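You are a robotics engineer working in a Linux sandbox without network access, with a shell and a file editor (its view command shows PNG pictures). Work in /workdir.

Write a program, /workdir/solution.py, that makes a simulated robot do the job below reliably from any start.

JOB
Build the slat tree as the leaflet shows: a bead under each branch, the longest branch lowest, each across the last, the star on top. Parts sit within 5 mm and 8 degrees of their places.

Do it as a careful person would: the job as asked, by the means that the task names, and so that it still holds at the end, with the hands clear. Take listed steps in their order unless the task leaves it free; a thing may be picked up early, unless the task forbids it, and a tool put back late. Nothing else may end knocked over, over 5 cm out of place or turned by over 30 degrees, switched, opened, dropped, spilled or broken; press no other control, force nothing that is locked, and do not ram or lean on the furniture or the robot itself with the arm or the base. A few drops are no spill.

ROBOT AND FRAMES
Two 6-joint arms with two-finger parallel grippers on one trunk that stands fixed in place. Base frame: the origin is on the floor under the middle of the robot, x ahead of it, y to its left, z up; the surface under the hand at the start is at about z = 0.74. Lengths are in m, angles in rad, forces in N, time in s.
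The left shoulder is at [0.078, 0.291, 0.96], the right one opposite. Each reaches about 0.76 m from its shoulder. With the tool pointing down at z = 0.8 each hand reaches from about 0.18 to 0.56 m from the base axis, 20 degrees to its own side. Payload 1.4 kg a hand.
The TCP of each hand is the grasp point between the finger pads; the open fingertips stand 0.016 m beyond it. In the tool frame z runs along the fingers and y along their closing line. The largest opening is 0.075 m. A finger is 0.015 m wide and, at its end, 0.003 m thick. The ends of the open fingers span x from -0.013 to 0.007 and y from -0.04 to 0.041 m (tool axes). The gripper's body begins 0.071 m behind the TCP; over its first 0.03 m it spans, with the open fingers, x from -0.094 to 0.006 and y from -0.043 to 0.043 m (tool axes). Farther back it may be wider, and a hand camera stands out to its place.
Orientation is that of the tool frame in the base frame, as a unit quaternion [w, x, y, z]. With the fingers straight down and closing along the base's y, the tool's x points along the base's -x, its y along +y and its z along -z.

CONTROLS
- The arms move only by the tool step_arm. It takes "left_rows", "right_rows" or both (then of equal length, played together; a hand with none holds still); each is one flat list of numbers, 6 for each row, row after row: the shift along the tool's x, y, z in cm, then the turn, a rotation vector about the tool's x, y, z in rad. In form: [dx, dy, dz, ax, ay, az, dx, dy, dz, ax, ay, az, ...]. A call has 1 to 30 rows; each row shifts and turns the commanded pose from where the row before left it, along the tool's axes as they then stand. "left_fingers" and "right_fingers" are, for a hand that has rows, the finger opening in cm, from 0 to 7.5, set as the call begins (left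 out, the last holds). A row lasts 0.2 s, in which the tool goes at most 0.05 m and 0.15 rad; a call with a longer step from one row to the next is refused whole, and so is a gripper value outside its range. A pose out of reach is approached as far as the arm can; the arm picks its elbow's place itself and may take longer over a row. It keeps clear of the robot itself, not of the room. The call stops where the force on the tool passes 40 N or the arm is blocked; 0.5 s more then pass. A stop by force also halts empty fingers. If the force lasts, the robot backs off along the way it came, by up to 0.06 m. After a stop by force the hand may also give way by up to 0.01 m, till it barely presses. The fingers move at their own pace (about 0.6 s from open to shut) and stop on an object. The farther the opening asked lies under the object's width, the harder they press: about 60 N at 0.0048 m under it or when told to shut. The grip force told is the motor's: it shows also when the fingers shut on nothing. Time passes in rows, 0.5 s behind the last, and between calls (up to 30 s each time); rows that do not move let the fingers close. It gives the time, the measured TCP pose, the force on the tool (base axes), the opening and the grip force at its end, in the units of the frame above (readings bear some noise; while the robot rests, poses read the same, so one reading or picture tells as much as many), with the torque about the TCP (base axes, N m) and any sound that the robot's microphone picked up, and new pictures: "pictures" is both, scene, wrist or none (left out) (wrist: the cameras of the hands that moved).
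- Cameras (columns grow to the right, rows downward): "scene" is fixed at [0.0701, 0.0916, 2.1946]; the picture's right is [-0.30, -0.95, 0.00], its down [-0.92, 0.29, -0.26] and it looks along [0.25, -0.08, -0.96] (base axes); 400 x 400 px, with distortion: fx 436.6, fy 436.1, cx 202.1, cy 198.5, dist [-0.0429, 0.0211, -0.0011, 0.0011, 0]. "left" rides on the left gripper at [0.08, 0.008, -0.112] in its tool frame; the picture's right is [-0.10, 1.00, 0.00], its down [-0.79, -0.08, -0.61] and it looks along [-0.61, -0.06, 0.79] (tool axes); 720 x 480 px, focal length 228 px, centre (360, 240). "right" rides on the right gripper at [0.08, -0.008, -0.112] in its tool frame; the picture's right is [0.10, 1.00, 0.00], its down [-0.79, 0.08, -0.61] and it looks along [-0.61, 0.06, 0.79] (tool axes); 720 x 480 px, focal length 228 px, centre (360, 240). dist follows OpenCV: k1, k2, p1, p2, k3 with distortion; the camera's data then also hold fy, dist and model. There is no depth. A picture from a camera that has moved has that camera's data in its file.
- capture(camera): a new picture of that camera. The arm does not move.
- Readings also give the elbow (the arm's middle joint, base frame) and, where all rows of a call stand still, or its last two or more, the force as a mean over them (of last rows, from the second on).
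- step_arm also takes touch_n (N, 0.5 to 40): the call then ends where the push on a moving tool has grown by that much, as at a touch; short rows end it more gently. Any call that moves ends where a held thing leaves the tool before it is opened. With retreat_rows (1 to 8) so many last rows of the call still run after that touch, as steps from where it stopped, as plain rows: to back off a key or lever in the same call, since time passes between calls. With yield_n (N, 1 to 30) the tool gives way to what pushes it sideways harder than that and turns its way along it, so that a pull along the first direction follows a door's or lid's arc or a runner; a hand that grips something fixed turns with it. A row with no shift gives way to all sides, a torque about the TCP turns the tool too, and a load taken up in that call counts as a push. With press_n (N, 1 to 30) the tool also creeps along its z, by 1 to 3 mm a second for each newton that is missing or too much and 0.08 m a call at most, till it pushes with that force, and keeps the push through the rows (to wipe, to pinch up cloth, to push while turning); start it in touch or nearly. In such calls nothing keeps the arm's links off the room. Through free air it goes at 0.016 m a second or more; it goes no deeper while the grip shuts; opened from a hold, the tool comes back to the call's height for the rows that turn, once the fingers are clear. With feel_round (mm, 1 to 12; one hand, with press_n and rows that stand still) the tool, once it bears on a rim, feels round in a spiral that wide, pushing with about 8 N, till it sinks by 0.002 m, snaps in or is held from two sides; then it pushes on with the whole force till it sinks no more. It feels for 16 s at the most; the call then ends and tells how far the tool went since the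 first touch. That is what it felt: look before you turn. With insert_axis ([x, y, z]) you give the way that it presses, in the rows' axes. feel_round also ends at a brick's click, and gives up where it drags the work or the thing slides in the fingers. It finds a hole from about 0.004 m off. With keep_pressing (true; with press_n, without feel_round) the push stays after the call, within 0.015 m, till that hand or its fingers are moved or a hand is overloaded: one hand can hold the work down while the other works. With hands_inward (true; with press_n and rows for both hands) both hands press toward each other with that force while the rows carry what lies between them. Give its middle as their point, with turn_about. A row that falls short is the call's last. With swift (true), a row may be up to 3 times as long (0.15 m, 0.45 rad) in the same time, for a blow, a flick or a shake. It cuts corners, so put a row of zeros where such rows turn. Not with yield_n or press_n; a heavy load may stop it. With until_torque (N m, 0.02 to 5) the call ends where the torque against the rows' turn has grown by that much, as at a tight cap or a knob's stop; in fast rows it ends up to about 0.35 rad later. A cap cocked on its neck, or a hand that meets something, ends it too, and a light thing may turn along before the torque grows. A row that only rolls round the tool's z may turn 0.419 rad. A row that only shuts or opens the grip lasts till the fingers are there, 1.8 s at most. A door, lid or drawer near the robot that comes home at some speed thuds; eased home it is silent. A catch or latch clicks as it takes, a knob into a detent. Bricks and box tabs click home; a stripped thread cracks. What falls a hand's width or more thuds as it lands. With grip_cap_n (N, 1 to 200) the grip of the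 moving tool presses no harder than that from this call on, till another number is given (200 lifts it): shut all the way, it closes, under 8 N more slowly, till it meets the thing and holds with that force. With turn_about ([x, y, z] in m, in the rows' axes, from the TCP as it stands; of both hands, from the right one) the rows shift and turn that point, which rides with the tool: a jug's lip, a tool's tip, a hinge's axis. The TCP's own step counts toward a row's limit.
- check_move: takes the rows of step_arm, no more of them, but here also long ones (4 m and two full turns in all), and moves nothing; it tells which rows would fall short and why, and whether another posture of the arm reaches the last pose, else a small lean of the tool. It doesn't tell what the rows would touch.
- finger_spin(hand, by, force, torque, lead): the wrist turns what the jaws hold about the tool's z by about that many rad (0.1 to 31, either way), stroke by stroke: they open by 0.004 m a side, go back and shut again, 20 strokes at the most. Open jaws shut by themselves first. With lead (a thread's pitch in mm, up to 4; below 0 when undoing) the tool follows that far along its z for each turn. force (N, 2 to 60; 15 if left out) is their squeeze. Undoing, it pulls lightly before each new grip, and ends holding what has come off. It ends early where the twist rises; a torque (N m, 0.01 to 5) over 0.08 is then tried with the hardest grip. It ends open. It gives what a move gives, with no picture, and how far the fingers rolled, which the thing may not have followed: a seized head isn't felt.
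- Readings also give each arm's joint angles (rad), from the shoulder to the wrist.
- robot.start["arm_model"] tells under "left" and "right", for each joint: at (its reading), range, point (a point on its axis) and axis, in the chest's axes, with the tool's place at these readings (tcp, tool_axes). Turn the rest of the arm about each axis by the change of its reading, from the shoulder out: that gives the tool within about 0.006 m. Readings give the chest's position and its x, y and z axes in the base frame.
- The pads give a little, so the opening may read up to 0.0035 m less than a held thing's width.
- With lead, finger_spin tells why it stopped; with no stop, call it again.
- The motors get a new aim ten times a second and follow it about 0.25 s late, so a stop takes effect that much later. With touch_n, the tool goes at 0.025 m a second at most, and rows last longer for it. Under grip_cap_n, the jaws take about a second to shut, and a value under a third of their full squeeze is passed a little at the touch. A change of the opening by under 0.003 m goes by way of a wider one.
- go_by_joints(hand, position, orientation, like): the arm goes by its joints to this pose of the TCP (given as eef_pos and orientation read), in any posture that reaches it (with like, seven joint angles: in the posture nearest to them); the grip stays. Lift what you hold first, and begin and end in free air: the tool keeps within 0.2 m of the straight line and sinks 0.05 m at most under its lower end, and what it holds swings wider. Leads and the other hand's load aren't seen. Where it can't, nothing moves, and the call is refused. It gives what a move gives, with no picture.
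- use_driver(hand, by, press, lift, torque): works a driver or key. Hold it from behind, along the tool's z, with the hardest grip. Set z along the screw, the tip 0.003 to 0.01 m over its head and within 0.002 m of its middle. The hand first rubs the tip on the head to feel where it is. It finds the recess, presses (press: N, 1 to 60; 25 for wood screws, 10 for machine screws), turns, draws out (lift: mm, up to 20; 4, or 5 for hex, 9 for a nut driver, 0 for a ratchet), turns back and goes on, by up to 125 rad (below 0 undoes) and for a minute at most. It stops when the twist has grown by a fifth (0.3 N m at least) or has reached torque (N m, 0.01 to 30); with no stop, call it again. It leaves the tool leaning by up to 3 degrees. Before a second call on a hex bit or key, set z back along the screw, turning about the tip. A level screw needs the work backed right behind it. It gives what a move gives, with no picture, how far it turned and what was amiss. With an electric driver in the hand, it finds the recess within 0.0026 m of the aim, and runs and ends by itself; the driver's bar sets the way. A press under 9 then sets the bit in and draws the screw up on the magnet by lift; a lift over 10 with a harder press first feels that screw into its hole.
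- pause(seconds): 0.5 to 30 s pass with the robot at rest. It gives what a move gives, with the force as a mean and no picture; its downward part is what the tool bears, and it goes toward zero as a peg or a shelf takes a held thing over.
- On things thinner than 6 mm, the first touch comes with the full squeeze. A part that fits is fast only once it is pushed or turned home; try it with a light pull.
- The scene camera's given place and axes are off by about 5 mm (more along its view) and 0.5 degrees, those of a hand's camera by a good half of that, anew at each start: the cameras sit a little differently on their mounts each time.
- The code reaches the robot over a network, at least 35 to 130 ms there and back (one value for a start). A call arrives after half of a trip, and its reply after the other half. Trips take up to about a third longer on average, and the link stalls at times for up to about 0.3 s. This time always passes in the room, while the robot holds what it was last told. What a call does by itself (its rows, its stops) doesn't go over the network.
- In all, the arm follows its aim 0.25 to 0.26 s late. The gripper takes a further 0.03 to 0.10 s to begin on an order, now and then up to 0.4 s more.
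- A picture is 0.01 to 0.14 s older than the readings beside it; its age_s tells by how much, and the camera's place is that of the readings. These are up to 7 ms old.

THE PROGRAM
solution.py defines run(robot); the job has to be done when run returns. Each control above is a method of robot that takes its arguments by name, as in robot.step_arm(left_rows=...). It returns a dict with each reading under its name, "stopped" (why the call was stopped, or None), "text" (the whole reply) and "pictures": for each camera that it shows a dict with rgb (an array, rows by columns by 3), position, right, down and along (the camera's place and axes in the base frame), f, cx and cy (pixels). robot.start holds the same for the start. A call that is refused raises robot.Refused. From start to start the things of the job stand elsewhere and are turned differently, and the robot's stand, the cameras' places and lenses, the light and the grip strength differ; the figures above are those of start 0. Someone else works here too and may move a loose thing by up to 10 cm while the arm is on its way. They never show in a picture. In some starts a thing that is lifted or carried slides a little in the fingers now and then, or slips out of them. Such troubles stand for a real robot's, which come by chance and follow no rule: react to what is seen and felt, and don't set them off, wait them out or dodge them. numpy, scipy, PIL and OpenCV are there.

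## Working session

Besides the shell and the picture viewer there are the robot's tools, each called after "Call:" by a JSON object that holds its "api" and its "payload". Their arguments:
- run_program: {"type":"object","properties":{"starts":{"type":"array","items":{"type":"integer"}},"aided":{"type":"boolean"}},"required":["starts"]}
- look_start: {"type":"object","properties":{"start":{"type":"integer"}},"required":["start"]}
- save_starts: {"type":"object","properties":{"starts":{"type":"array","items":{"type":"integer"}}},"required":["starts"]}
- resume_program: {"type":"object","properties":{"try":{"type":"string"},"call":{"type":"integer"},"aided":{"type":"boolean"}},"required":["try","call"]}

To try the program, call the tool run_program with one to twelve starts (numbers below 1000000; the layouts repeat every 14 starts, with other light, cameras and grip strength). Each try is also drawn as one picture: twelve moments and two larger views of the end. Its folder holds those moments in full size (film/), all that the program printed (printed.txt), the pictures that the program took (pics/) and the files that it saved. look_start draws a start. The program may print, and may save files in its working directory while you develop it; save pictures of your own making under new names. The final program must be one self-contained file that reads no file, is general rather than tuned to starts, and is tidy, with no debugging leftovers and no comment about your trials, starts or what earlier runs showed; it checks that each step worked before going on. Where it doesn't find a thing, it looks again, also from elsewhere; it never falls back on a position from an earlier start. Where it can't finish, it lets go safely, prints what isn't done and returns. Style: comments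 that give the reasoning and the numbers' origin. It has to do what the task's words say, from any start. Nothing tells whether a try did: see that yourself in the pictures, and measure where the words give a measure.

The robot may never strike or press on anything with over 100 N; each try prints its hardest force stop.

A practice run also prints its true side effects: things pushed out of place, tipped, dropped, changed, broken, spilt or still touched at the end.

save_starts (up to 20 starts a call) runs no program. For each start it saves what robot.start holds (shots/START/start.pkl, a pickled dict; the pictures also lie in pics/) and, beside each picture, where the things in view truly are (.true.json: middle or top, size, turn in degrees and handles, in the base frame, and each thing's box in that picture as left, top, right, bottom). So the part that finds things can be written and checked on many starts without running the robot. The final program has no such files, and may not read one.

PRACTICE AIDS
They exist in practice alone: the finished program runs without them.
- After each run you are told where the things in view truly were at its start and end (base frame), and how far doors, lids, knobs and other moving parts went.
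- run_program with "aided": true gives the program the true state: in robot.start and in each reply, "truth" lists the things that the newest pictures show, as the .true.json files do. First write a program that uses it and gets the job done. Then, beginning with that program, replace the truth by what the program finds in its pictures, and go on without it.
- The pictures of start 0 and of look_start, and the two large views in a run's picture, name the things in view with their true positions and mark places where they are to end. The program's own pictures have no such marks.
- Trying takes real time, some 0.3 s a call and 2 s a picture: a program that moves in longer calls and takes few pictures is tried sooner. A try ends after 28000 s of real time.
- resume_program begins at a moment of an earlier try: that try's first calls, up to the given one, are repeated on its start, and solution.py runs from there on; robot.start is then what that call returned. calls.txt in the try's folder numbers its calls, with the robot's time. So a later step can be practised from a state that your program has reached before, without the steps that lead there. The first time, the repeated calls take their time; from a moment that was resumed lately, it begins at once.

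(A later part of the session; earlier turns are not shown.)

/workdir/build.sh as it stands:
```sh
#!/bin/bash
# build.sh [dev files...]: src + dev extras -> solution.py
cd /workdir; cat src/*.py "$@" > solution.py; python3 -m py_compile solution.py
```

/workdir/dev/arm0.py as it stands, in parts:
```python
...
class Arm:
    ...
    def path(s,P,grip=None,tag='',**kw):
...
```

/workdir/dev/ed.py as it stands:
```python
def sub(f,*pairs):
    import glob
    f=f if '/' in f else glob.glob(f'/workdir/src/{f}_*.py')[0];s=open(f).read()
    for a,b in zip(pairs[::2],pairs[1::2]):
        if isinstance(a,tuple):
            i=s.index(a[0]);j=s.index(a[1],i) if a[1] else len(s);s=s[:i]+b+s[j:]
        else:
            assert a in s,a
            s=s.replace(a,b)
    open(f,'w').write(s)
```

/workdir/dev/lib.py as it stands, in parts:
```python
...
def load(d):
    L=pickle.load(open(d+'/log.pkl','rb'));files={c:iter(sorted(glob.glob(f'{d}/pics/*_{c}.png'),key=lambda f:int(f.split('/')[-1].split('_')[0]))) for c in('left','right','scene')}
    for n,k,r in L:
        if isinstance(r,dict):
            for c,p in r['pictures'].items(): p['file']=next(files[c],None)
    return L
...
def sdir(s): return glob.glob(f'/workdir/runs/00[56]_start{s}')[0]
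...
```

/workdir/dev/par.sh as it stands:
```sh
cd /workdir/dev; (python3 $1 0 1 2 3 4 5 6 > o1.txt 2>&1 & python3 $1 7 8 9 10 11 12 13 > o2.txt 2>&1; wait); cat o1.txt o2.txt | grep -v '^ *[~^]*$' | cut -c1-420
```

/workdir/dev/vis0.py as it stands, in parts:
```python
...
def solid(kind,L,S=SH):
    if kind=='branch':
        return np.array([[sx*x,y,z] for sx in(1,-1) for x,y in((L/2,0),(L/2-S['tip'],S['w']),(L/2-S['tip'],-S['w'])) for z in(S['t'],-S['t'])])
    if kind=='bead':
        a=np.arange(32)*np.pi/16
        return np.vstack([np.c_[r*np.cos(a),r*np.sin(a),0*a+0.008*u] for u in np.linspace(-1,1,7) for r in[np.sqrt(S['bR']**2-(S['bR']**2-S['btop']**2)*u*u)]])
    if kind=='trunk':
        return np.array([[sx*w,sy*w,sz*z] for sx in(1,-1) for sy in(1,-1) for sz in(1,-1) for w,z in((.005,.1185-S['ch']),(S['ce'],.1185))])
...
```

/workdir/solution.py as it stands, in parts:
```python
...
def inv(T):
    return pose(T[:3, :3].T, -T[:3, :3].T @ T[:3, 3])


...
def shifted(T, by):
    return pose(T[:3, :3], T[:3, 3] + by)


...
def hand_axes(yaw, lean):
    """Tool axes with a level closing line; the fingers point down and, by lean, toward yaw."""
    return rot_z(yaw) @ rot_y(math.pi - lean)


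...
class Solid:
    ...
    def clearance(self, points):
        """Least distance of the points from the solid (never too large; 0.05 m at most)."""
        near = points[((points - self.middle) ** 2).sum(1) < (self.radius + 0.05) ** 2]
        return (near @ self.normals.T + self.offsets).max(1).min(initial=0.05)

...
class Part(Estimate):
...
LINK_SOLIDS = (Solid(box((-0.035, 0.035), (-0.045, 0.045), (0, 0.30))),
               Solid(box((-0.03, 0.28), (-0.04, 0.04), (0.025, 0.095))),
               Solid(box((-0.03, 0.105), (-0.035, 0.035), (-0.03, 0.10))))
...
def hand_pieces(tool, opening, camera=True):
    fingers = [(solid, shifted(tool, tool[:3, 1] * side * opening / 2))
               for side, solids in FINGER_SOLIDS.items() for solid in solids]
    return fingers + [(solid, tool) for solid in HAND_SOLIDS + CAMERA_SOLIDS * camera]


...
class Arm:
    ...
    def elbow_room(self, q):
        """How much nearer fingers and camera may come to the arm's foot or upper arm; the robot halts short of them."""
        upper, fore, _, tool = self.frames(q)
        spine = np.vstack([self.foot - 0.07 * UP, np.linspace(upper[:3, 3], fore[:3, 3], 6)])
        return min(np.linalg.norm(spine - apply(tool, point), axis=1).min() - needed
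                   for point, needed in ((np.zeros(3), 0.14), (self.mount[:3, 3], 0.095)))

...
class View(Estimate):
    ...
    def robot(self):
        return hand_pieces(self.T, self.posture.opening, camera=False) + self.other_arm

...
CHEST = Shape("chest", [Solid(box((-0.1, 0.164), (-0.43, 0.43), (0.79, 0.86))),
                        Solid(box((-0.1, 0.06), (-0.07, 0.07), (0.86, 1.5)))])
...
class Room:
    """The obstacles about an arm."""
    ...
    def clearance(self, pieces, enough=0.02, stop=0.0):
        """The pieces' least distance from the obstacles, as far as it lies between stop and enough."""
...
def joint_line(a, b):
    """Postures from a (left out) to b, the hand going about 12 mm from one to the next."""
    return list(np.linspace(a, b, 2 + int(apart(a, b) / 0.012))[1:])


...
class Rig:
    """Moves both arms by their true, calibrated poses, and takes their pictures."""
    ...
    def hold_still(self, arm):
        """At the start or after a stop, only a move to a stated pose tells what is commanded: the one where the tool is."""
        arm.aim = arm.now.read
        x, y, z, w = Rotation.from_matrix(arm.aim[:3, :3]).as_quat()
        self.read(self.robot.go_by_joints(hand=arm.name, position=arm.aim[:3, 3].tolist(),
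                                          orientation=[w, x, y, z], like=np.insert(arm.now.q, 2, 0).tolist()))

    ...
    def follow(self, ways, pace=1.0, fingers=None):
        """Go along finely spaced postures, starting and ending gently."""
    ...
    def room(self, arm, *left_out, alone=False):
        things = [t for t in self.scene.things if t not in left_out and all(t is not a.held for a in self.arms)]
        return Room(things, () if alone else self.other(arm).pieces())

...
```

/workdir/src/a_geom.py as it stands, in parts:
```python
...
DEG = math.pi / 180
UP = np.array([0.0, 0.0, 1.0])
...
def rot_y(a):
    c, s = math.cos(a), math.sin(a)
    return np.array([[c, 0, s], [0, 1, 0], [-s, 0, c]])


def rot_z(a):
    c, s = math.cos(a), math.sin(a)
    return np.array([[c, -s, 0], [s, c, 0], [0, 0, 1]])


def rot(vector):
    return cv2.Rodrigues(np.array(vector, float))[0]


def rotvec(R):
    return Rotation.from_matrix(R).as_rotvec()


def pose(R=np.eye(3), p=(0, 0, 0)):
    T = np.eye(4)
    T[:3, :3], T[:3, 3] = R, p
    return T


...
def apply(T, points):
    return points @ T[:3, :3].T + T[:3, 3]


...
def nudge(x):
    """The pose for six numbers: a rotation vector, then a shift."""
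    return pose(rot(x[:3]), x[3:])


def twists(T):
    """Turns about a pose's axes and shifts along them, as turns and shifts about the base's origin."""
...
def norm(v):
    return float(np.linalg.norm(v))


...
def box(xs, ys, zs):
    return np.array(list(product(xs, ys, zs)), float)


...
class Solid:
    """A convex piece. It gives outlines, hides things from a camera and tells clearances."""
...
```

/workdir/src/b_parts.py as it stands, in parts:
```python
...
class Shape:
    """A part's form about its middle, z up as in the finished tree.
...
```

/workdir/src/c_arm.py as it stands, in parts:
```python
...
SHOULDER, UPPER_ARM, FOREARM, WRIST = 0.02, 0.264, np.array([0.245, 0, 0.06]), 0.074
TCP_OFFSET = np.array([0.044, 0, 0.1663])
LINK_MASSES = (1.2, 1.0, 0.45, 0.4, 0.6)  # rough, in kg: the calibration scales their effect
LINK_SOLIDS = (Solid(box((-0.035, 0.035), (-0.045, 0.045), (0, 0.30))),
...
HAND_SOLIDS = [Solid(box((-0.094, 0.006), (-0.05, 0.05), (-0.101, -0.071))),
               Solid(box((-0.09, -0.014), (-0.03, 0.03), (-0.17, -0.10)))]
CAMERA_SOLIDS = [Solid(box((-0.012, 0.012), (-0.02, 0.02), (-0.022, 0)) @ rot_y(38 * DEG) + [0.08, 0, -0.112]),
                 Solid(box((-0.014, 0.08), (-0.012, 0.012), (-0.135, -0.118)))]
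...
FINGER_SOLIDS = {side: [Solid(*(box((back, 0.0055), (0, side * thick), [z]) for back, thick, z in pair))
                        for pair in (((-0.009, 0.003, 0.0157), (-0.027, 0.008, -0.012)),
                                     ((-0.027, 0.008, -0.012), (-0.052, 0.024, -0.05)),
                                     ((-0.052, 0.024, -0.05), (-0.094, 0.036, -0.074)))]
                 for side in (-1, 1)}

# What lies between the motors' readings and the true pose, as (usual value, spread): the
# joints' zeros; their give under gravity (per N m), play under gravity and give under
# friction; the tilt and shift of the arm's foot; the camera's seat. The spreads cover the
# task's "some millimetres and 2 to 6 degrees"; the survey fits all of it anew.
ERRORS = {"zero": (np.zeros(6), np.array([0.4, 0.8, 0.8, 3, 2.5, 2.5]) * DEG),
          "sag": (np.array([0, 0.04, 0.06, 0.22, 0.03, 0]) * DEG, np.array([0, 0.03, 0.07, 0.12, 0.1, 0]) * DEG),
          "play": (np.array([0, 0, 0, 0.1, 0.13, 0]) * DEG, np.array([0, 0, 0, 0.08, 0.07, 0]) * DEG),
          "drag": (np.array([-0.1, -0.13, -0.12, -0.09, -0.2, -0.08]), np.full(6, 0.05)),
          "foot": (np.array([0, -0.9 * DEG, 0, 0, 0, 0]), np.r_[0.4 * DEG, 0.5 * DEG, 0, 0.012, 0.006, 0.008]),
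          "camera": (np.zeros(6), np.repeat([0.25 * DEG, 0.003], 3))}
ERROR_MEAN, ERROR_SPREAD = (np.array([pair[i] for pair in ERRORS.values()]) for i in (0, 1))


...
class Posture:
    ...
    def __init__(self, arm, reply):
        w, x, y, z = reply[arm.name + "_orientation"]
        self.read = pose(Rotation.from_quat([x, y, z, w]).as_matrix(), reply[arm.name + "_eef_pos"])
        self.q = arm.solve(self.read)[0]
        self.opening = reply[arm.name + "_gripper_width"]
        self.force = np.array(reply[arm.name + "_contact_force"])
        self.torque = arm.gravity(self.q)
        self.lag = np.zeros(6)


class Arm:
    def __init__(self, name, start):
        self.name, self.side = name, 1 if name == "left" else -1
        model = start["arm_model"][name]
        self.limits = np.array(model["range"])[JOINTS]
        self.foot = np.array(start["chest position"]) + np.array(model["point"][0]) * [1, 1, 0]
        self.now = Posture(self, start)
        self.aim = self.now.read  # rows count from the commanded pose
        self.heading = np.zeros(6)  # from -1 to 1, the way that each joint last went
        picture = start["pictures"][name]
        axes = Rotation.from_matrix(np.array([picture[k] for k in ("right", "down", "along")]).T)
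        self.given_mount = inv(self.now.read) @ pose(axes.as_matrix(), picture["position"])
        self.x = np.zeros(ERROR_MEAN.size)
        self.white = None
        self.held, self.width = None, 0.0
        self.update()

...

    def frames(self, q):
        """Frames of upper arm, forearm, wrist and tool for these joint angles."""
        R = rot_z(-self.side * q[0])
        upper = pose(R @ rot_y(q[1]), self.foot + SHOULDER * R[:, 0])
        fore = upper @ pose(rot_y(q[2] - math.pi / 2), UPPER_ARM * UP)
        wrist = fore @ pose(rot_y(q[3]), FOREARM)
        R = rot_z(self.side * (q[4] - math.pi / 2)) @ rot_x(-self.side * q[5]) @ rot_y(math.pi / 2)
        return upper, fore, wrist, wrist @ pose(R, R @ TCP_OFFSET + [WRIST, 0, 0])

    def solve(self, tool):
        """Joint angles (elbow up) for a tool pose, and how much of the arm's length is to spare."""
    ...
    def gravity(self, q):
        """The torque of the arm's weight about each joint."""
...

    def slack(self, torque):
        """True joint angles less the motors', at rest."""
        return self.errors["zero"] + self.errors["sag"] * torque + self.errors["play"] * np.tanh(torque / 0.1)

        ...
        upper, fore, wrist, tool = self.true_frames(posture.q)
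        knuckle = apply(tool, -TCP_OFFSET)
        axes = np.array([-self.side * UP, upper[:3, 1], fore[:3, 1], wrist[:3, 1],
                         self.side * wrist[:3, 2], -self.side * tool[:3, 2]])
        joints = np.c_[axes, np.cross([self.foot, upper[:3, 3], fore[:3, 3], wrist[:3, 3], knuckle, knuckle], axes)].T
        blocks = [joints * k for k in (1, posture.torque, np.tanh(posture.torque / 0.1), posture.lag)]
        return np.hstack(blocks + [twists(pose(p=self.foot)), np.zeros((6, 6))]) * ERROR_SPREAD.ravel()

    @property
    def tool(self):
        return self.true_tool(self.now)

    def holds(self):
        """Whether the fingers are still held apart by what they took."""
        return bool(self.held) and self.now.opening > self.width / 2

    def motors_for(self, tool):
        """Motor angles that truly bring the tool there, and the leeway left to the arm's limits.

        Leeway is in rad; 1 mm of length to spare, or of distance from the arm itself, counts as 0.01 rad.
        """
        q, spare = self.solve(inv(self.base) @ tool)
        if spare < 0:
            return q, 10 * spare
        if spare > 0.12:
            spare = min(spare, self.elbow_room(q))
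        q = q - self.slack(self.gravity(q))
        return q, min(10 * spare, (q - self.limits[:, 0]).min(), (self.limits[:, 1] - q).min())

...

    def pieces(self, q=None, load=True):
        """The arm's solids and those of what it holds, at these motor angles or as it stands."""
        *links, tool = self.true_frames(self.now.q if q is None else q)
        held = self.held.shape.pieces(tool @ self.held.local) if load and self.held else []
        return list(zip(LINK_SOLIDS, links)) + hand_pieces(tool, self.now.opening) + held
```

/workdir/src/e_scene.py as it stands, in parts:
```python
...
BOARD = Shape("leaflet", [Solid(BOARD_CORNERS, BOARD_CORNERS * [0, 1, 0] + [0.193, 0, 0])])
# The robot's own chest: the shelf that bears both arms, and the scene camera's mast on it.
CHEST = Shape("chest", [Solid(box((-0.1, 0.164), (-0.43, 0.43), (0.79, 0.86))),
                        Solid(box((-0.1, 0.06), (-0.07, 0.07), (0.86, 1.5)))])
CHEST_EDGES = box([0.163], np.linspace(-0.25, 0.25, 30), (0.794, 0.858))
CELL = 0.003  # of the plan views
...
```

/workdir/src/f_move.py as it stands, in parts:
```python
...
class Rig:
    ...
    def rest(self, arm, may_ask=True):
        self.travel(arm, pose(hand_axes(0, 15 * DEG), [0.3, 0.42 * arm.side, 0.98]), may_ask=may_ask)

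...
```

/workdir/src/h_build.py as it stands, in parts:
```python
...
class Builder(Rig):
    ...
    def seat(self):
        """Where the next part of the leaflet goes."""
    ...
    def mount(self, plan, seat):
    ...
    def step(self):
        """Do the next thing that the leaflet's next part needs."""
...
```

```bash
cd /workdir/dev; cat > g5.py <<'E'
from lib import *
from scipy.optimize import least_squares
D=pickle.load(open('g4.pkl','rb'));st=load(sdir(5))[0][2]
def jac(a,q):
    upper,fore,wrist,tool=a.frames(q);k=apply(tool,-TCP_OFFSET)
    axes=np.array([-a.side*UP,upper[:3,1],fore[:3,1],wrist[:3,1],a.side*wrist[:3,2],-a.side*tool[:3,2]])
    return np.c_[axes,np.cross(np.array([a.foot,upper[:3,3],fore[:3,3],wrist[:3,3],k,k])-tool[:3,3],axes)].T
for a in (Arm('left',st),Arm('right',st)):
    d=[x for x in D if x[0]==a.side][:20]
    for mode in ('base','inside','none'):
      for lam in (0,.003,.005,.01,.02):
        def res(x):
            r=[]
            for _,q,lag,tq,T in d:
                J=jac(a,q);w=np.r_[x[9:11],0];p=a.frames(q)[-1][:3,3]
                tw=np.r_[0,0,0,x[6:9]]+(np.r_[w,np.cross(w,p-a.foot)] if mode=='inside' else 0)
                qt=q+x[:6]+np.r_[0,x[11:14],0,0]*tq+a.errors['drag']*lag.clip(-.02,.02)+J.T@np.linalg.solve(J@J.T+lam**2*np.eye(6),tw)
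                M=a.frames(qt)[-1]
                if mode=='base':M=pose(rot(w),a.foot)@pose(p=-a.foot)@M
                r+=list((M-T)[:3,3]*1e3)+list(rotvec(M[:3,:3]@T[:3,:3].T)*200)
            return np.array(r)
        s=least_squares(res,np.zeros(14),x_scale=.01);print(a.name,mode,lam,'rms %.2f'%s.fun.std(),(s.x[:6]/DEG).round(1),(s.x[6:9]*1e3).round(1),(s.x[9:]/DEG).round(2),s.fun.reshape(-1,6)[12:,0].round(1))
E
python3 g5.py
```

```text
left base 0 rms 0.52 [-0.2  1.   0.6  4.5 -0.1 -1.1] [19.3 -1.5 -5.1] [-0.52 -1.57  0.03 -0.09  0.85] [ 0.5  0.7  0.7  0.9  0.5 -1.1 -0.7 -0.2]
left base 0.003 rms 0.51 [-0.2  0.9  0.7  4.5 -0.1 -1.1] [19.4 -1.5 -5. ] [-0.52 -1.57  0.03 -0.09  0.85] [ 0.5  0.7  0.7  0.9  0.5 -1.  -0.6 -0.1]
left base 0.005 rms 0.51 [-0.2  0.9  0.7  4.5 -0.1 -1.1] [19.5 -1.5 -4.8] [-0.52 -1.57  0.04 -0.09  0.85] [ 0.5  0.7  0.7  0.8  0.5 -0.9 -0.5 -0. ]
left base 0.01 rms 0.50 [-0.2  0.8  1.   4.3 -0.1 -1.1] [20.1 -1.6 -4.3] [-0.52 -1.55  0.04 -0.09  0.87] [ 0.5  0.7  0.7  0.7  0.4 -0.6 -0.1  0.4]
left base 0.02 rms 0.55 [-0.2  0.6  1.6  4.2 -0.1 -1.1] [21.  -1.7 -3.7] [-0.51 -1.53  0.05 -0.18  0.98] [0.3 0.3 0.1 0.1 0.1 0.4 1.2 1.6]
left inside 0 rms 0.52 [-0.2  0.8  0.5  4.5 -0.1 -1.2] [19.2 -1.5 -5.2] [-0.5  -1.42  0.03 -0.07  0.83] [ 0.5  0.7  0.7  0.8  0.4 -1.2 -0.9 -0.3]
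left inside 0.003 rms 0.52 [-0.2  0.8  0.6  4.5 -0.1 -1.2] [19.3 -1.5 -5.1] [-0.5  -1.42  0.03 -0.07  0.83] [ 0.5  0.7  0.7  0.8  0.4 -1.2 -0.8 -0.3]
left inside 0.005 rms 0.51 [-0.2  0.8  0.6  4.5 -0.1 -1.2] [19.4 -1.5 -4.9] [-0.5  -1.42  0.03 -0.07  0.83] [ 0.5  0.7  0.7  0.7  0.3 -1.1 -0.7 -0.2]
left inside 0.01 rms 0.49 [-0.2  0.7  0.9  4.3 -0.1 -1.2] [20.  -1.6 -4.3] [-0.5  -1.43  0.04 -0.07  0.84] [ 0.5  0.7  0.6  0.6  0.3 -0.8 -0.3  0.2]
left inside 0.02 rms 0.53 [-0.2  0.5  1.5  4.2 -0.1 -1.2] [21.  -1.7 -3.5] [-0.49 -1.45  0.05 -0.14  0.94] [ 0.3  0.4  0.1  0.1 -0.   0.2  1.   1.4]
left none 0 rms 0.82 [-0.3 -0.4  1.6  4.5 -0.4 -1.1] [19.  -1.  -4.8] [13.31  7.42  0.02 -0.31  0.98] [ 0.5  0.7  0.6  0.7  0.4 -1.1 -0.8 -0.2]
left none 0.003 rms 0.81 [-0.3 -0.4  1.7  4.5 -0.4 -1.1] [19.1 -1.  -4.7] [18.08 -3.    0.02 -0.31  0.98] [ 0.5  0.7  0.6  0.7  0.4 -1.1 -0.7 -0.1]
left none 0.005 rms 0.81 [-0.3 -0.4  1.7  4.5 -0.4 -1.1] [19.3 -1.  -4.5] [15.28 -5.95  0.02 -0.31  0.98] [ 0.5  0.7  0.6  0.7  0.3 -1.  -0.6 -0. ]
left none 0.01 rms 0.80 [-0.3 -0.6  2.   4.3 -0.4 -1.1] [19.8 -1.1 -3.9] [24.51 10.15  0.02 -0.31  1.  ] [ 0.5  0.7  0.6  0.6  0.2 -0.7 -0.1  0.4]
left none 0.02 rms 0.82 [-0.3 -0.7  2.6  4.2 -0.4 -1.1] [20.8 -1.2 -3.2] [  0.36 -27.27   0.03  -0.38   1.09] [ 0.4  0.3  0.   0.  -0.1  0.2  1.1  1.5]
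right base 0 rms 0.80 [ 0.   0.   0.4 -6.4 -0.8  1.8] [-18.2  -1.7   5.3] [-0.44 -1.48  0.06  0.3   0.08] [ 0.7  1.4  1.9  2.4  2.2  0.4 -3.2 -1. ]
right base 0.003 rms 0.76 [-0.   0.1  0.4 -6.4 -0.8  1.8] [-18.4  -1.7   4.9] [-0.44 -1.49  0.06  0.28  0.11] [ 0.7  1.3  1.7  2.2  2.   0.3 -3.  -0.9]
right base 0.005 rms 0.69 [-0.   0.2  0.4 -6.2 -0.8  1.8] [-18.7  -1.7   4.2] [-0.45 -1.5   0.05  0.23  0.16] [ 0.7  1.2  1.5  1.9  1.6  0.1 -2.6 -0.7]
right base 0.01 rms 0.51 [-0.   0.6  0.5 -5.5 -0.8  1.8] [-20.3  -1.8   1. ] [-0.5  -1.54  0.04 -0.01  0.42] [ 0.5  0.6  0.3  0.5  0.3 -0.5 -0.7  0.3]
right base 0.02 rms 1.47 [-0.1  1.6  2.4 -3.2 -1.1  1.8] [-25.5  -2.4  -9.8] [-0.7  -1.66  0.04 -1.08  1.55] [-0.3 -1.5 -2.7 -2.5 -1.5  1.3  6.7  6.2]
right inside 0 rms 0.78 [ 0.   0.3  0.3 -6.4 -0.8  1.8] [-18.2  -1.8   5. ] [-0.44 -1.69  0.06  0.3   0.09] [ 0.7  1.4  1.8  2.3  2.2  0.4 -3.1 -1. ]
right inside 0.003 rms 0.74 [ 0.   0.3  0.3 -6.3 -0.8  1.8] [-18.4  -1.8   4.6] [-0.45 -1.69  0.06  0.27  0.12] [ 0.7  1.3  1.7  2.1  2.   0.3 -2.9 -0.9]
right inside 0.005 rms 0.68 [ 0.   0.4  0.3 -6.1 -0.8  1.8] [-18.8  -1.8   3.9] [-0.46 -1.69  0.05  0.22  0.17] [ 0.7  1.2  1.4  1.8  1.6  0.1 -2.5 -0.7]
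right inside 0.01 rms 0.51 [-0.   0.8  0.5 -5.4 -0.9  1.8] [-20.4  -1.9   0.6] [-0.52 -1.7   0.04 -0.03  0.43] [ 0.5  0.5  0.3  0.4  0.3 -0.4 -0.7  0.4]
right inside 0.02 rms 1.49 [-0.1  1.6  2.6 -3.1 -1.1  1.7] [-25.6  -2.5 -10.2] [-0.76 -1.61  0.03 -1.13  1.58] [-0.3 -1.5 -2.7 -2.5 -1.5  1.4  6.8  6.3]
right none 0 rms 1.06 [ 0.  -1.3 -0.6 -6.2 -0.3  1.7] [-18.2  -0.6   4.8] [-2.13 15.31  0.05  0.45  0.17] [ 0.7  1.4  1.8  2.3  2.1  0.3 -3.1 -1. ]
right none 0.003 rms 1.03 [ 0.  -1.3 -0.6 -6.2 -0.3  1.7] [-18.3  -0.6   4.3] [ 3.31 26.24  0.05  0.43  0.2 ] [ 0.7  1.3  1.7  2.1  1.9  0.2 -2.9 -0.9]
right none 0.005 rms 0.99 [ 0.  -1.2 -0.6 -6.  -0.3  1.7] [-18.7  -0.6   3.6] [13.64  8.66  0.05  0.38  0.25] [ 0.6  1.1  1.4  1.8  1.6  0.1 -2.5 -0.7]
right none 0.01 rms 0.92 [-0.  -0.8 -0.6 -5.3 -0.3  1.6] [-20.2  -0.6   0.4] [ -2.56 -13.11   0.03   0.16   0.51] [ 0.5  0.5  0.3  0.4  0.2 -0.4 -0.7  0.4]
right none 0.02 rms 1.73 [-0.1 -0.   1.  -3.  -0.3  1.6] [-25.4  -0.8 -10.4] [-6.09  3.97  0.03 -0.83  1.63] [-0.4 -1.6 -2.7 -2.5 -1.4  1.4  6.8  6.3]
```

```bash
cd /workdir
cat > dev/c3.py <<'E'

def run(robot):
    import pickle
    rig=Rig(robot);rnd=np.random.default_rng(1);out=[];room=Room([Part(CHEST,np.eye(4))])
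    for a in rig.arms:rig.hold_still(a)
    rig.follow({a:joint_line(a.now.q,a.solve(pose(hand_axes(0, 15 * DEG), [0.35, 0.52 * a.side, 0.98]))[0]) for a in rig.arms})
    arm=rig.arms[1]
    while len(out)<700:
        p=rnd.uniform([.13,-.55,.75],[.32,.3,.95]);T=pose(hand_axes(rnd.uniform(-3.14,3.14),rnd.uniform(-.5,1.1)),p);q,sp=arm.solve(T)
        if sp<.02 or (q<arm.limits[:,0]+.05).any() or (q>arm.limits[:,1]-.05).any():continue
        c=room.clearance(list(zip(LINK_SOLIDS,arm.frames(q)[:3]))[1:]+hand_pieces(T,.075),.05,-1)
        if c<-.005 or (c>.045 and arm.elbow_room(q)>.04):continue
        rows=[];A=arm.aim
        for B in (shifted(T,[.08,0,.03]),T):
            s=inv(A)@B;A=B;rows+=np.r_[100*s[:3,3],rotvec(s[:3,:3])].tolist()
        out.append((q,T,c,robot.check_move(right_rows=rows)['text']))
    pickle.dump(out,open('chk.pkl','wb'))
E
./build.sh dev/c3.py; sed -i 's/^ *LOG(.*$//; s/^ *SHOW(.*$//' solution.py; python3 -m py_compile solution.py
```

```text
(no output)
```

Call:
{"api": "run_program", "payload": {"starts": [19], "aided": true}}

```text
start 19: the program ran to its end; ended at 58 s after 703 calls; force stops 0; side effects: none; picture: runs/016_start19/film.png
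truly, at the start (base frame, m): log slice stand middle [0.41, 0.001, 0.758], turned -7.0 degrees; square tree trunk middle [0.494, -0.148, 0.749], turned -90.0 degrees; tree bead middle [0.685, 0.133, 0.748], turned -42.0 degrees; tree branch middle [0.488, 0.354, 0.75], turned -93.0 degrees; tree bead middle [0.686, -0.335, 0.748], turned 131.0 degrees; tree branch middle [0.748, 0.389, 0.746], turned -67.0 degrees; tree bead middle [0.418, -0.319, 0.752], turned 104.0 degrees; tree branch middle [0.395, 0.366, 0.75], turned -146.0 degrees; tree bead middle [0.69, -0.009, 0.748], turned -66.0 degrees; tree branch middle [0.608, 0.361, 0.75], turned -78.0 degrees; tree bead middle [0.627, -0.24, 0.752], turned 131.0 degrees; tree branch middle [0.619, 0.07, 0.746], turned -173.0 degrees; tree bead middle [0.559, -0.29, 0.752], turned -29.0 degrees; tree branch middle [0.424, 0.56, 0.746], turned 126.0 degrees; tree bead middle [0.606, 0.004, 0.748], turned 51.0 degrees; tree branch middle [0.338, 0.155, 0.746], turned 66.0 degrees
truly, at the end (base frame, m): log slice stand middle [0.41, 0.001, 0.758], turned -7.0 degrees; square tree trunk middle [0.494, -0.148, 0.749], turned -90.0 degrees; tree bead middle [0.685, 0.133, 0.748], turned -42.0 degrees; tree branch middle [0.488, 0.354, 0.75], turned -93.0 degrees; tree bead middle [0.686, -0.335, 0.748], turned 131.0 degrees; tree branch middle [0.748, 0.389, 0.746], turned -67.0 degrees; tree bead middle [0.418, -0.319, 0.752], turned 104.0 degrees; tree branch middle [0.395, 0.366, 0.75], turned -146.0 degrees; tree bead middle [0.69, -0.009, 0.748], turned -66.0 degrees; tree branch middle [0.608, 0.361, 0.75], turned -78.0 degrees; tree bead middle [0.627, -0.24, 0.752], turned 131.0 degrees; tree branch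 middle [0.619, 0.07, 0.746], turned -173.0 degrees; tree bead middle [0.559, -0.29, 0.752], turned -29.0 degrees; tree branch middle [0.424, 0.56, 0.746], turned 126.0 degrees; tree bead middle [0.606, 0.004, 0.748], turned 51.0 degrees; tree branch middle [0.338, 0.155, 0.746], turned 66.0 degrees
```

```bash
cd /workdir/dev; cat > g6.py <<'E'
from lib import *
import re,collections
D=pickle.load(open('../runs/016_start19/chk.pkl','rb'));st=load(sdir(5))[0][2];a=Arm('right',st)
for t,n in collections.Counter(re.sub(r'-?[\d.]+(?<!row 1)(?<!row 2)','#',d[3]) for d in D).most_common(7):print(n,t[:330])
room=Room([Part(CHEST,np.eye(4))])
def cl(q,w=.075):
    P=list(zip(LINK_SOLIDS,a.frames(q)[:3]))[1:]+hand_pieces(a.frames(q)[-1],w);c=[room.clearance([p],.05,-1) for p in P]
    return np.r_[min(c[:2]),min(c[2:8]),min(c[8:10]),min(c[10:]),a.elbow_room(q)]*1e3
bad=np.array(['row 2' in d[3] or 'rows' in d[3] for d in D]);C=np.array([cl(d[0]) for d in D]);print(bad.sum())
for lo in range(-5,50,5):
    m=(C[:,:4].min(1)>=lo)&(C[:,:4].min(1)<lo+5)&(C[:,4]>20);print(lo,m.sum(),bad[m].sum())
print(cl(np.array([1.151,.937,1.297,.457,.952,-.281]),.039))
for d,c,b in zip(D,C,bad):
    if b and c[:4].min()>12 and c[4]>-5:print(d[0],d[1][:3,3],c.round(),d[3][:80])
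E
python3 g6.py
```

```text
579 every row is in reach
55 right hand would fall short: row 2 (row 2: the arm would meet the robot's body; short by # m and # rad; no clear posture reaches the last pose from here; it does with the tool turned by [#, #, #] rad about the base axes)
31 right hand would fall short: row 1 (row 1: joint # at its end (# is at the shoulder); short by # m and # rad; another posture of the arm reaches the last pose)
11 right hand would fall short: row 2 (row 2: the arm would meet the robot's body; short by # m and # rad; no clear posture reaches the last pose from here)
10 right hand would fall short: row 1, # (row 1: joint # at its end (# is at the shoulder); short by # m and # rad; another posture of the arm reaches the last pose)
4 right hand would fall short: row 1, # (row 1: joint # at its end (# is at the shoulder); short by # m and # rad; no clear posture reaches the last pose from here; it does with the tool turned by [#, #, #] rad about the base axes)
4 right hand would fall short: row 1 (row 1: the arm can't take that pose from this posture; short by # m and # rad; another posture of the arm reaches the last pose)
67
-5 47 11
0 52 4
5 49 1
10 70 0
15 59 0
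20 46 1
25 57 0
30 57 0
35 45 0
40 31 0
45 2 0
[ 50.      1.124   8.057  30.399 244.295]
[ 1.27   0.752  1.302  0.261  0.935 -0.5  ] [0.154 0.279 0.914] [ 24.  35.  50.  36. 285.] right hand would fall short: row 2 (row 2: the arm would meet the other arm; sho
[ 0.336 -0.763  2.693  1.081  1.285  2.007] [ 0.16  -0.175  0.903] [50. 25. 50. 50. 14.] right hand would fall short: row 2 (row 2: the arm would meet the robot's body; 
```

```bash
cd /workdir; python3 - <<'E'
import sys;sys.path.insert(0,'dev')
from ed import sub
sub('c',
("# What lies between the motors' readings","ERROR_MEAN, ERROR_SPREAD ="),
'''# What lies between the motors' readings and the true pose, as (usual value, spread): the
# joints' zeros; their give under gravity (per N m), play under gravity and give under
# friction; the tilt of the arm's foot and the TCP's error in the middle of its workspace;
# the camera's seat. The spreads cover the task's "some millimetres and 2 to 6 degrees";
# the survey fits all of it anew.
ERRORS = {"zero": (np.zeros(6), np.array([0.4, 0.8, 0.8, 3, 2.5, 2.5]) * DEG),
          "sag": (np.array([0, 0.04, 0.06, 0.22, 0.03, 0]) * DEG, np.array([0, 0.03, 0.07, 0.12, 0.1, 0]) * DEG),
          "play": (np.array([0, 0, 0, 0.1, 0.13, 0]) * DEG, np.array([0, 0, 0, 0.08, 0.07, 0]) * DEG),
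          "drag": (np.array([-0.1, -0.13, -0.12, -0.09, -0.2, -0.08]), np.full(6, 0.05)),
          "foot": (np.array([0, -0.9 * DEG, 0, 0, 0, 0]), np.r_[0.4 * DEG, 0.5 * DEG, 0, 0.002, 0.002, 0.001]),
          "camera": (np.zeros(6), np.repeat([0.25 * DEG, 0.003], 3))}
''',
("        self.x = np.zeros(ERROR_MEAN.size)","    def frames(self, q):"),
'''        self.middle = pose(hand_axes(0, 0), [0.35, 0.3 * self.side, 0.9])
        self.x = np.zeros(ERROR_MEAN.size)
        self.white = None
        self.held, self.width = None, 0.0
        self.update()

    def update(self):
        self.errors = dict(zip(ERRORS, ERROR_MEAN + ERROR_SPREAD * self.x.reshape(-1, 6)))
        self.tilt = pose(rot(self.errors["foot"][:3]), self.foot) @ pose(p=-self.foot)
        self.mount = self.given_mount @ nudge(self.errors["camera"])
        # Degrees at the wrist would be centimetres at the TCP, which is off by millimetres
        # only: so the readings hold a shift that makes up for them.
        q = self.solve(self.middle)[0]
        self.shift = self.errors["foot"][3:] + (self.middle - self.bent_frames(q)[-1])[:3, 3]
        levers = self.bent_levers(q, 0)
        self.shift_levers = np.eye(3, ERROR_MEAN.size, 27) - levers[3:] - np.cross(levers[:3].T, self.middle[:3, 3]).T

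''',
("    def slack(self, torque):","    @property\n    def tool"),
'''    def slack(self, q):
        """True joint angles less the motors', at rest."""
        torque = self.gravity(q)
        return self.errors["zero"] + self.errors["sag"] * torque + self.errors["play"] * np.tanh(torque / 0.1)

    def bent_frames(self, q, lag=0):
        return [self.tilt @ T for T in self.frames(q + self.slack(q) + self.errors["drag"] * lag)]

    def outward(self, q):
        """The direction from the shoulder to the wrist."""
        return rot_z(-self.side * q[0]) @ rot_y(q[1] + (q[2] - STRAIGHT) / 2)[:, 2]

    def true_frames(self, q, lag=0):
        """Where the links truly are at these motor angles.

        The joints bring the shift about in one linear step. Toward full stretch, where the
        elbow turns far for it, that step falls short by shift^2 / (4 * length to spare).
        """
        out, spare = self.outward(q), (UPPER_ARM + norm(FOREARM)) * (1 - math.cos((q[2] - STRAIGHT) / 2))
        shift = self.shift - out * (self.shift @ out) ** 2 / (4 * spare + 0.004)
        return [shifted(T, shift) for T in self.bent_frames(q, lag)]

    def true_tool(self, posture):
        return self.true_frames(posture.q, posture.lag)[-1]

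    def bent_levers(self, q, lag):
        upper, fore, wrist, tool = self.bent_frames(q)
        knuckle, torque = apply(tool, -TCP_OFFSET), self.gravity(q)
        axes = np.array([-self.side * UP, upper[:3, 1], fore[:3, 1], wrist[:3, 1],
                         self.side * wrist[:3, 2], -self.side * tool[:3, 2]])
        points = [self.foot, upper[:3, 3], fore[:3, 3], wrist[:3, 3], knuckle, knuckle]
        blocks = [np.c_[axes, np.cross(points, axes)].T * k for k in (1, torque, np.tanh(torque / 0.1), lag)]
        return np.hstack(blocks + [twists(pose(p=self.foot))[:, :3], np.zeros((6, 9))])

    def levers(self, posture):
        """How each of the errors moves the tool."""
        levers = self.bent_levers(posture.q, posture.lag)
        levers[3:] += self.shift_levers
        return levers * ERROR_SPREAD.ravel()

''',
("        q, spare = self.solve(inv(self.base) @ tool)","    def pieces(self, q=None"),
'''        true, spare = self.solve(inv(self.tilt) @ tool)
        leeway = min(10 * spare, self.joint_room(true) + 0.03)  # the hard stops lie 0.03 rad beyond the ranges
        out = self.outward(true)
        along = self.shift @ out
        spare += along
        leeway = min(leeway, 10 * (spare - 1.05 * abs(along)))  # beyond that, a farther aim brings the hand back
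        if leeway < 0:
            return true, leeway
        short = (spare + 0.001 - math.sqrt((spare + 0.001) ** 2 - along ** 2)) / 2  # as in true_frames
        q = self.solve(inv(self.tilt) @ shifted(tool, short * out - self.shift))[0]
        q = q - self.slack(q)
        return q, min(leeway, self.joint_room(q), 10 * self.body_room(q) if tool[0, 3] < 0.33 else 1)

    def joint_room(self, q):
        return min((q - self.limits[:, 0]).min(), (self.limits[:, 1] - q).min())

    def body_room(self, q):
        """How much nearer the hand may come to the chest or its own arm; going by its readings, the robot halts there."""
        upper, fore, _, tool = self.frames(q)
        spine = np.vstack([self.foot - 0.07 * UP, np.linspace(upper[:3, 3], fore[:3, 3], 6)])
        return min(CHEST.solids[0].clearance(apply(tool, HAND_DOTS)),
                   *(np.linalg.norm(spine - apply(tool, point), axis=1).min() - needed
                     for point, needed in ((np.zeros(3), 0.14), (self.mount[:3, 3], 0.105))))

''',
"        self.torque = arm.gravity(self.q)\n","",
"LINK_MASSES =","STRAIGHT = math.atan2(FOREARM[2], FOREARM[0])  # the elbow's reading at full stretch\nLINK_MASSES =",
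"                 for side in (-1, 1)}\n",'''                 for side in (-1, 1)}
HAND_DOTS = np.vstack([solid.corners for solid in HAND_SOLIDS + CAMERA_SOLIDS]
                      + [solid.corners + [0, 0.02 * side, 0] for side in (-1, 1) for solid in FINGER_SOLIDS[side]])
# The robot's own chest: the shelf that bears both arms, and the scene camera's mast on it.
CHEST = Shape("chest", [Solid(box((-0.1, 0.164), (-0.43, 0.43), (0.79, 0.86))),
                        Solid(box((-0.1, 0.06), (-0.07, 0.07), (0.86, 1.5)))])
''')
sub('e',("# The robot's own chest","CHEST_EDGES"),"")
sub('f',"elbow_room","body_room")
E
cd dev; cat > g7.py <<'E'
from lib import *
D=pickle.load(open('../runs/016_start19/chk.pkl','rb'));st=load(sdir(5))[0][2];a=Arm('right',st);l=Arm('left',st)
bad=np.array(["row 2 (row 2: the arm would meet the robot" in d[3] for d in D]);C=np.array([a.body_room(d[0]) for d in D])*1e3
for lo in range(-20,50,5):
    m=(C>=lo)&(C<lo+5);print(lo,m.sum(),bad[m].sum())
for arm,q in((a,[1.151,.937,1.297,.457,.952,-.281]),(a,[-0.152,-0.605,2.543,1.148,1.125,1.468]),(l,[-0.05,-0.733,2.602,1.015,1.904,-1.732]),(l,[-0.279,-0.669,2.462,1.153,1.456,-1.119])):print(arm.body_room(np.array(q)))
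for z in(-1.8,1.5):
    a.x[3]=z;a.update();print(a.shift)
    for x in np.arange(.45,.68,.02):
        T=pose(hand_axes(0,.5),[x,-.3,.76]);q,r=a.motors_for(T)
        if r>0:print(round(x,2),round(r,3),q[2].round(2),((a.true_frames(q)[-1]-T)[:3,3]*1e3).round(2))
T=pose(hand_axes(0,.5),[.4,-.3,.76]);t=time.time();[a.motors_for(T) for _ in range(1000)];print(time.time()-t)
E
python3 g7.py; bash par.sh v3.py | grep -v 'no truth' | cut -c1-200
```

```text
-20 9 1
-15 13 3
-10 15 2
-5 22 2
0 39 8
5 47 3
10 56 5
15 60 1
20 47 0
25 58 0
30 53 0
35 50 0
40 39 0
45 29 0
0.0006661185824441418
0.015559905777239313
0.029259529819016833
-0.017232090335622924
[-0.022 -0.     0.001]
0.45 0.919 2.05 [0.13 0.   0.07]
0.47 1 1.95 [0.13 0.   0.07]
0.49 1 1.85 [0.13 0.   0.07]
0.51 1 1.74 [0.13 0.   0.08]
0.53 0.965 1.62 [0.12 0.   0.08]
0.55 0.765 1.49 [0.12 0.   0.07]
0.57 0.566 1.35 [0.12 0.   0.07]
0.59 0.367 1.19 [0.11 0.   0.07]
0.61 0.167 0.99 [0.09 0.   0.06]
[ 0.02   0.    -0.006]
0.45 0.808 2.25 [-0.17 -0.   -0.11]
0.47 0.901 2.15 [-0.17 -0.   -0.11]
0.49 0.997 2.06 [-0.17 -0.   -0.11]
0.51 1 1.96 [-0.17 -0.   -0.12]
0.53 1 1.85 [-0.17 -0.   -0.12]
0.55 1 1.74 [-0.17 -0.   -0.13]
0.57 1 1.63 [-0.16 -0.   -0.13]
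0.59 0.806 1.5 [-0.16 -0.   -0.14]
0.61 0.607 1.36 [-0.16 -0.   -0.15]
0.63 0.407 1.2 [-0.16 -0.   -0.16]
0.65 0.207 1.01 [-0.16 -0.   -0.18]
0.67 0.008 0.72 [-0.23 -0.   -0.26]
0.13367938995361328
0 14s n 17 shift [-0.176 -0.421 -0.006] chest 0.001 4 rot -0.12 scale 1.0025 max [1.    1.473 0.547] agree 0.72 twist [0.066 0.079 0.139] [0.292 0.619 0.275] [('stan', 17.4)] xmax [0.9, 1.0]
1 16s n 17 shift [-0.204  0.497 -0.013] chest 0.0 4 rot -0.05 scale 1.0012 max [0.543 0.799 0.381] agree 0.65 twist [0.059 0.074 0.124] [0.394 0.444 0.242] [('stan', 1.7)] xmax [1.1, 1.5]
2 13s n 16 shift [ 0.463 -0.612 -0.01 ] chest 0.0 4 rot -0.27 scale 0.9996 max [0.62  0.503 0.552] agree 0.61 twist [0.085 0.07  0.127] [0.413 0.463 0.298] [('stan', 1.2), ('star', -0.8)] xmax [1.1, 0
3 16s n 17 shift [-0.159  0.324 -0.047] chest 0.0 4 rot -0.14 scale 1.0001 max [0.611 0.538 0.669] agree 0.62 twist [0.07  0.074 0.117] [0.359 0.675 0.272] [('stan', 2.1)] xmax [1.5, 1.2]
4 16s n 17 shift [ 0.105  0.116 -0.005] chest 0.0 4 rot -0.11 scale 1.0010 max [0.514 0.823 0.48 ] agree 0.64 twist [0.062 0.063 0.114] [0.398 0.5   0.254] [('stan', 1.1), ('bran', 1.6), ('star', 1.0)
5 15s n 17 shift [-0.427 -0.71   0.004] chest 0.0 4 rot -0.02 scale 1.0013 max [0.578 0.956 0.406] agree 0.67 twist [0.091 0.078 0.139] [0.331 0.621 0.291] [('stan', 1.8), ('star', 0.2)] xmax [1.4, 1.
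6 15s n 17 shift [-0.205  0.35  -0.007] chest 0.0 4 rot -0.03 scale 1.0008 max [0.629 0.625 0.423] agree 0.69 twist [0.077 0.07  0.096] [0.365 0.425 0.248] [('stan', 1.0), ('star', -0.7)] xmax [1.0, 1
7 15s n 17 shift [ 0.337 -0.369 -0.002] chest 0.001 4 rot -0.17 scale 1.0011 max [0.568 1.701 0.516] agree 0.54 twist [0.077 0.073 0.105] [0.395 0.585 0.269] [('stan', 1.3), ('star', 1.0)] xmax [1.1, 
8 15s n 17 shift [-0.155 -0.12  -0.002] chest 0.0 4 rot 0.05 scale 1.0010 max [0.488 0.769 0.48 ] agree 0.64 twist [0.068 0.071 0.131] [0.331 0.534 0.236] [('stan', 1.2), ('star', 0.4)] xmax [1.7, 1.2
9 12s n 17 shift [-0.099  0.194 -0.005] chest 0.0 4 rot 0.07 scale 1.0010 max [0.621 0.782 0.448] agree 0.70 twist [0.098 0.045 0.127] [0.433 0.538 0.248] [('stan', 0.9), ('star', -0.4)] xmax [1.9, 1.
10 16s n 17 shift [-0.671  0.444 -0.005] chest 0.0 4 rot -0.07 scale 1.0024 max [0.634 1.173 0.381] agree 0.64 twist [0.062 0.066 0.104] [0.43  0.473 0.261] [('stan', 2.0), ('star', -1.6)] xmax [1.4, 
11 16s n 17 shift [-0.109  0.574 -0.002] chest 0.0 4 rot 0.13 scale 1.0010 max [0.46 1.02 0.27] agree 0.64 twist [0.082 0.048 0.098] [0.417 0.558 0.221] [('stan', 1.8), ('star', -0.0)] xmax [1.8, 1.3]
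12 15s n 17 shift [-0.101 -0.446 -0.013] chest 0.0 4 rot 0.08 scale 1.0020 max [0.589 0.821 0.332] agree 0.70 twist [0.075 0.08  0.107] [0.244 0.528 0.255] [('stan', -2.6)] xmax [2.0, 1.4]
13 16s n 17 shift [-0.594 -0.415 -0.004] chest 0.0 4 rot 0.01 scale 1.0004 max [0.501 0.783 0.492] agree 0.66 twist [0.091 0.078 0.146] [0.366 0.621 0.278] [('stan', 4.0), ('star', -2.0)] xmax [2.4, 1
```

```bash
cd /workdir/dev; cat > g7.py <<'E'
from lib import *
import re
D=pickle.load(open('../runs/016_start19/chk.pkl','rb'));st=load(sdir(5))[0][2];a=Arm('right',st);l=Arm('left',st);print(a.foot)
D=[d for d in D if 'row 1' not in d[3] and 'other arm' not in d[3]]
def feat(a,q):
    upper,fore,wrist,tool=a.frames(q);P=hand_pieces(tool,.075);G=[np.vstack([apply(T,s.dots) for s,T in g]) for g in(P[:6],P[6:8],P[8:])]
    return np.array([CHEST.solids[0].clearance(g) for g in G]+[min(np.linalg.norm(g-p,axis=1).min() for p in np.linspace(a.foot-.08*UP,a.foot,5)) for g in G]+[min(np.linalg.norm(g-p,axis=1).min() for p in np.linspace(upper[:3,3],fore[:3,3],12)) for g in G])*1e3
F=np.array([feat(a,d[0]) for d in D]);bad=np.array(['row 2' in d[3] for d in D])
for arm,q in((a,[1.151,.937,1.297,.457,.952,-.281]),(a,[-0.152,-0.605,2.543,1.148,1.125,1.468]),(l,[-0.05,-0.733,2.602,1.015,1.904,-1.732]),(l,[-0.279,-0.669,2.462,1.153,1.456,-1.119])):print(feat(arm,np.array(q)).round())
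print('ok min',F[~bad].min(0).round())
for f,d in zip(F[bad],[d for d,b in zip(D,bad) if b]):
    if f[:3].min()>1:print(f.round(),re.findall(r'short by ([\d.]+)',d[3]),d[0][1:3],round(a.body_room(d[0])*1e3))
E
python3 g7.py
```

```text
[ 0.06 -0.3   0.96]
[-14.   9.  40. 463. 455. 386. 339. 282. 302.]
[ 50.  50.  50.  61.  84. 145.  41.  64. 130.]
[ 48.  50.  50.  62.  82. 146.  42.  63. 131.]
[ 47.  50.  50.  63.  83. 131.  46.  65. 118.]
ok min [-5.  4. -3. 55. 57. 41. 37. 44. 31.]
[ 45.  50.  47. 128.  96.  39. 111.  84.  35.] ['0.004'] [-1.032  2.829] -35
[ 47.  50.  50.  40.  60. 122.  22.  45. 108.] ['0.029'] [-0.715  2.508] -45
[ 43.  50.  50.  54.  73. 130.  38.  58. 113.] ['0.012'] [-0.513  2.466] -34
[ 11.  28.  50. 135. 136.  50. 138. 129.  30.] ['0.015'] [0.063 2.528] -48
[ 50.  50.  41. 135.  94.  38. 116.  81.  40.] ['0.025'] [-1.09   2.866] -35
[  6.   9.  30. 131. 129.  34. 147. 125.  48.] ['0.005'] [-0.036  2.71 ] -37
[ 3. 50. 50.  8. 26. 73. 14.  9. 56.] ['0.065'] [-0.804  2.699] -61
[  2.   3.  50. 180. 203. 241. 172. 187. 215.] ['0.033'] [0.23  2.336] 3
[  4.  13.  50. 301. 322. 363. 264. 245. 316.] ['0.005'] [0.775 1.793] 17
[ 8. 50. 50. 23. 46. 93.  7. 27. 77.] ['0.045'] [-0.722  2.644] -42
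[50. 50. 50. 47. 77. 98. 36. 59. 39.] ['0.023'] [-0.42   2.414] -76
[ 50.  50.  50.  50.  70. 130.  32.  54. 115.] ['0.015'] [-0.656  2.481] -39
[44. 50. 28. 90. 59. 28. 79. 49. 24.] ['0.032'] [-1.3   2.88] -46
[ 21.  44.  35. 117. 105.  46. 112.  87.  49.] ['0.01'] [-0.593  2.812] -37
[ 22.  50.  50.  50.  69. 106.  31.  49.  94.] ['0.011'] [-0.618  2.554] -20
[ 50.  50.  50.  21.  48. 114.   6.  34. 101.] ['0.047'] [-0.824  2.514] -62
[ 22.  50.  50. 119. 106.  13. 107.  87.  19.] ['0.042'] [-0.713  2.791] -52
[34. 50. 50. 36. 54. 92. 25. 36. 75.] ['0.02'] [-0.769  2.59 ] -26
[ 32.  50.  50. 138. 133.  63. 119. 114.  33.] ['0.018'] [-0.39   2.415] -49
[ 50.  50.  50. 159. 142.  53. 140. 123.  33.] ['0.019'] [-0.894  2.65 ] -47
[  9.   8.   8. 124. 115.  17. 153. 112.  61.] ['0.028'] [-0.019  2.816] -57
[ 31.  50.  50. 117. 111.  20.  98.  93.   9.] ['0.056'] [-0.724  2.586] -67
[35. 50. 50. 23. 38. 93.  6. 25. 73.] ['0.051'] [-0.649  2.552] -64
[ 48.  50.  50.  57.  77. 137.  39.  59. 121.] ['0.008'] [-0.588  2.491] -21
[50. 50. 50. 91. 90. 37. 75. 74. 19.] ['0.031'] [-0.894  2.507] -69
[  3.   7.  50. 391. 414. 458. 284. 246. 305.] ['0.008'] [0.991 1.22 ] 7
[ 25.  50.  50.  26.  42. 125.  20.  22. 109.] ['0.038'] [-0.763  2.693] 14
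[ 50.  50.  50. 120. 102.  52. 105.  86.  40.] ['0.015'] [-1.011  2.774] -42
[ 48.  50.  50. 152. 136.  45. 133. 117.  27.] ['0.032'] [-0.823  2.657] -52
[24. 50. 50. 82. 65. 31. 67. 49. 27.] ['0.039'] [-1.052  2.773] -47
[ 38.  50.  50.  42.  62. 115.  25.  44. 100.] ['0.022'] [-0.686  2.514] -35
[  6.  18.  50. 313. 335. 392. 286. 266. 311.] ['0.006'] [0.605 1.718] 11
[14. 50. 50. 69. 79. 55. 60. 60. 31.] ['0.018'] [-0.392  2.529] -49
[ 41.  50.  39. 111.  74.  11.  93.  63.  15.] ['0.062'] [-1.399  2.877] -63
[ 9. 50. 50. 25. 48. 93. 12. 29. 74.] ['0.041'] [-0.596  2.653] -36
[20. 50. 50. 54. 60. 74. 41. 42. 64.] ['0.01'] [-0.783  2.633] -29
[  5.   3.  50. 166. 188. 235. 171. 180. 214.] ['0.004'] [0.136 2.453] 3
[ 8. 50. 50. 44. 50. 75. 32. 32. 62.] ['0.021'] [-0.766  2.664] -29
[ 15.  50.  50. 107. 107.  54.  89.  88.  39.] ['0.007'] [-0.414  2.497] -46
[ 19.  50.  50.  47.  70. 119.  28.  51. 103.] ['0.015'] [-0.582  2.556] -19
[ 50.  50.  44. 146. 100.  52. 127.  87.  45.] ['0.013'] [-1.145  2.867] -35
[ 26.  29.   3. 129.  87.  35. 130.  68.  66.] ['0.015'] [-0.741  2.964] -33
[ 50.  50.  50.  48.  68. 143.  34.  54. 128.] ['0.019'] [-0.71   2.451] -30
[48. 50. 50. 99. 84. 32. 83. 70. 20.] ['0.039'] [-1.061  2.711] -70
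[ 16.  50.  50.  57.  79. 142.  39.  60. 124.] ['0.004'] [-0.506  2.527] -5
[ 50.  50.  50.  46.  68. 128.  29.  49. 112.] ['0.018'] [-0.546  2.545] -14
```

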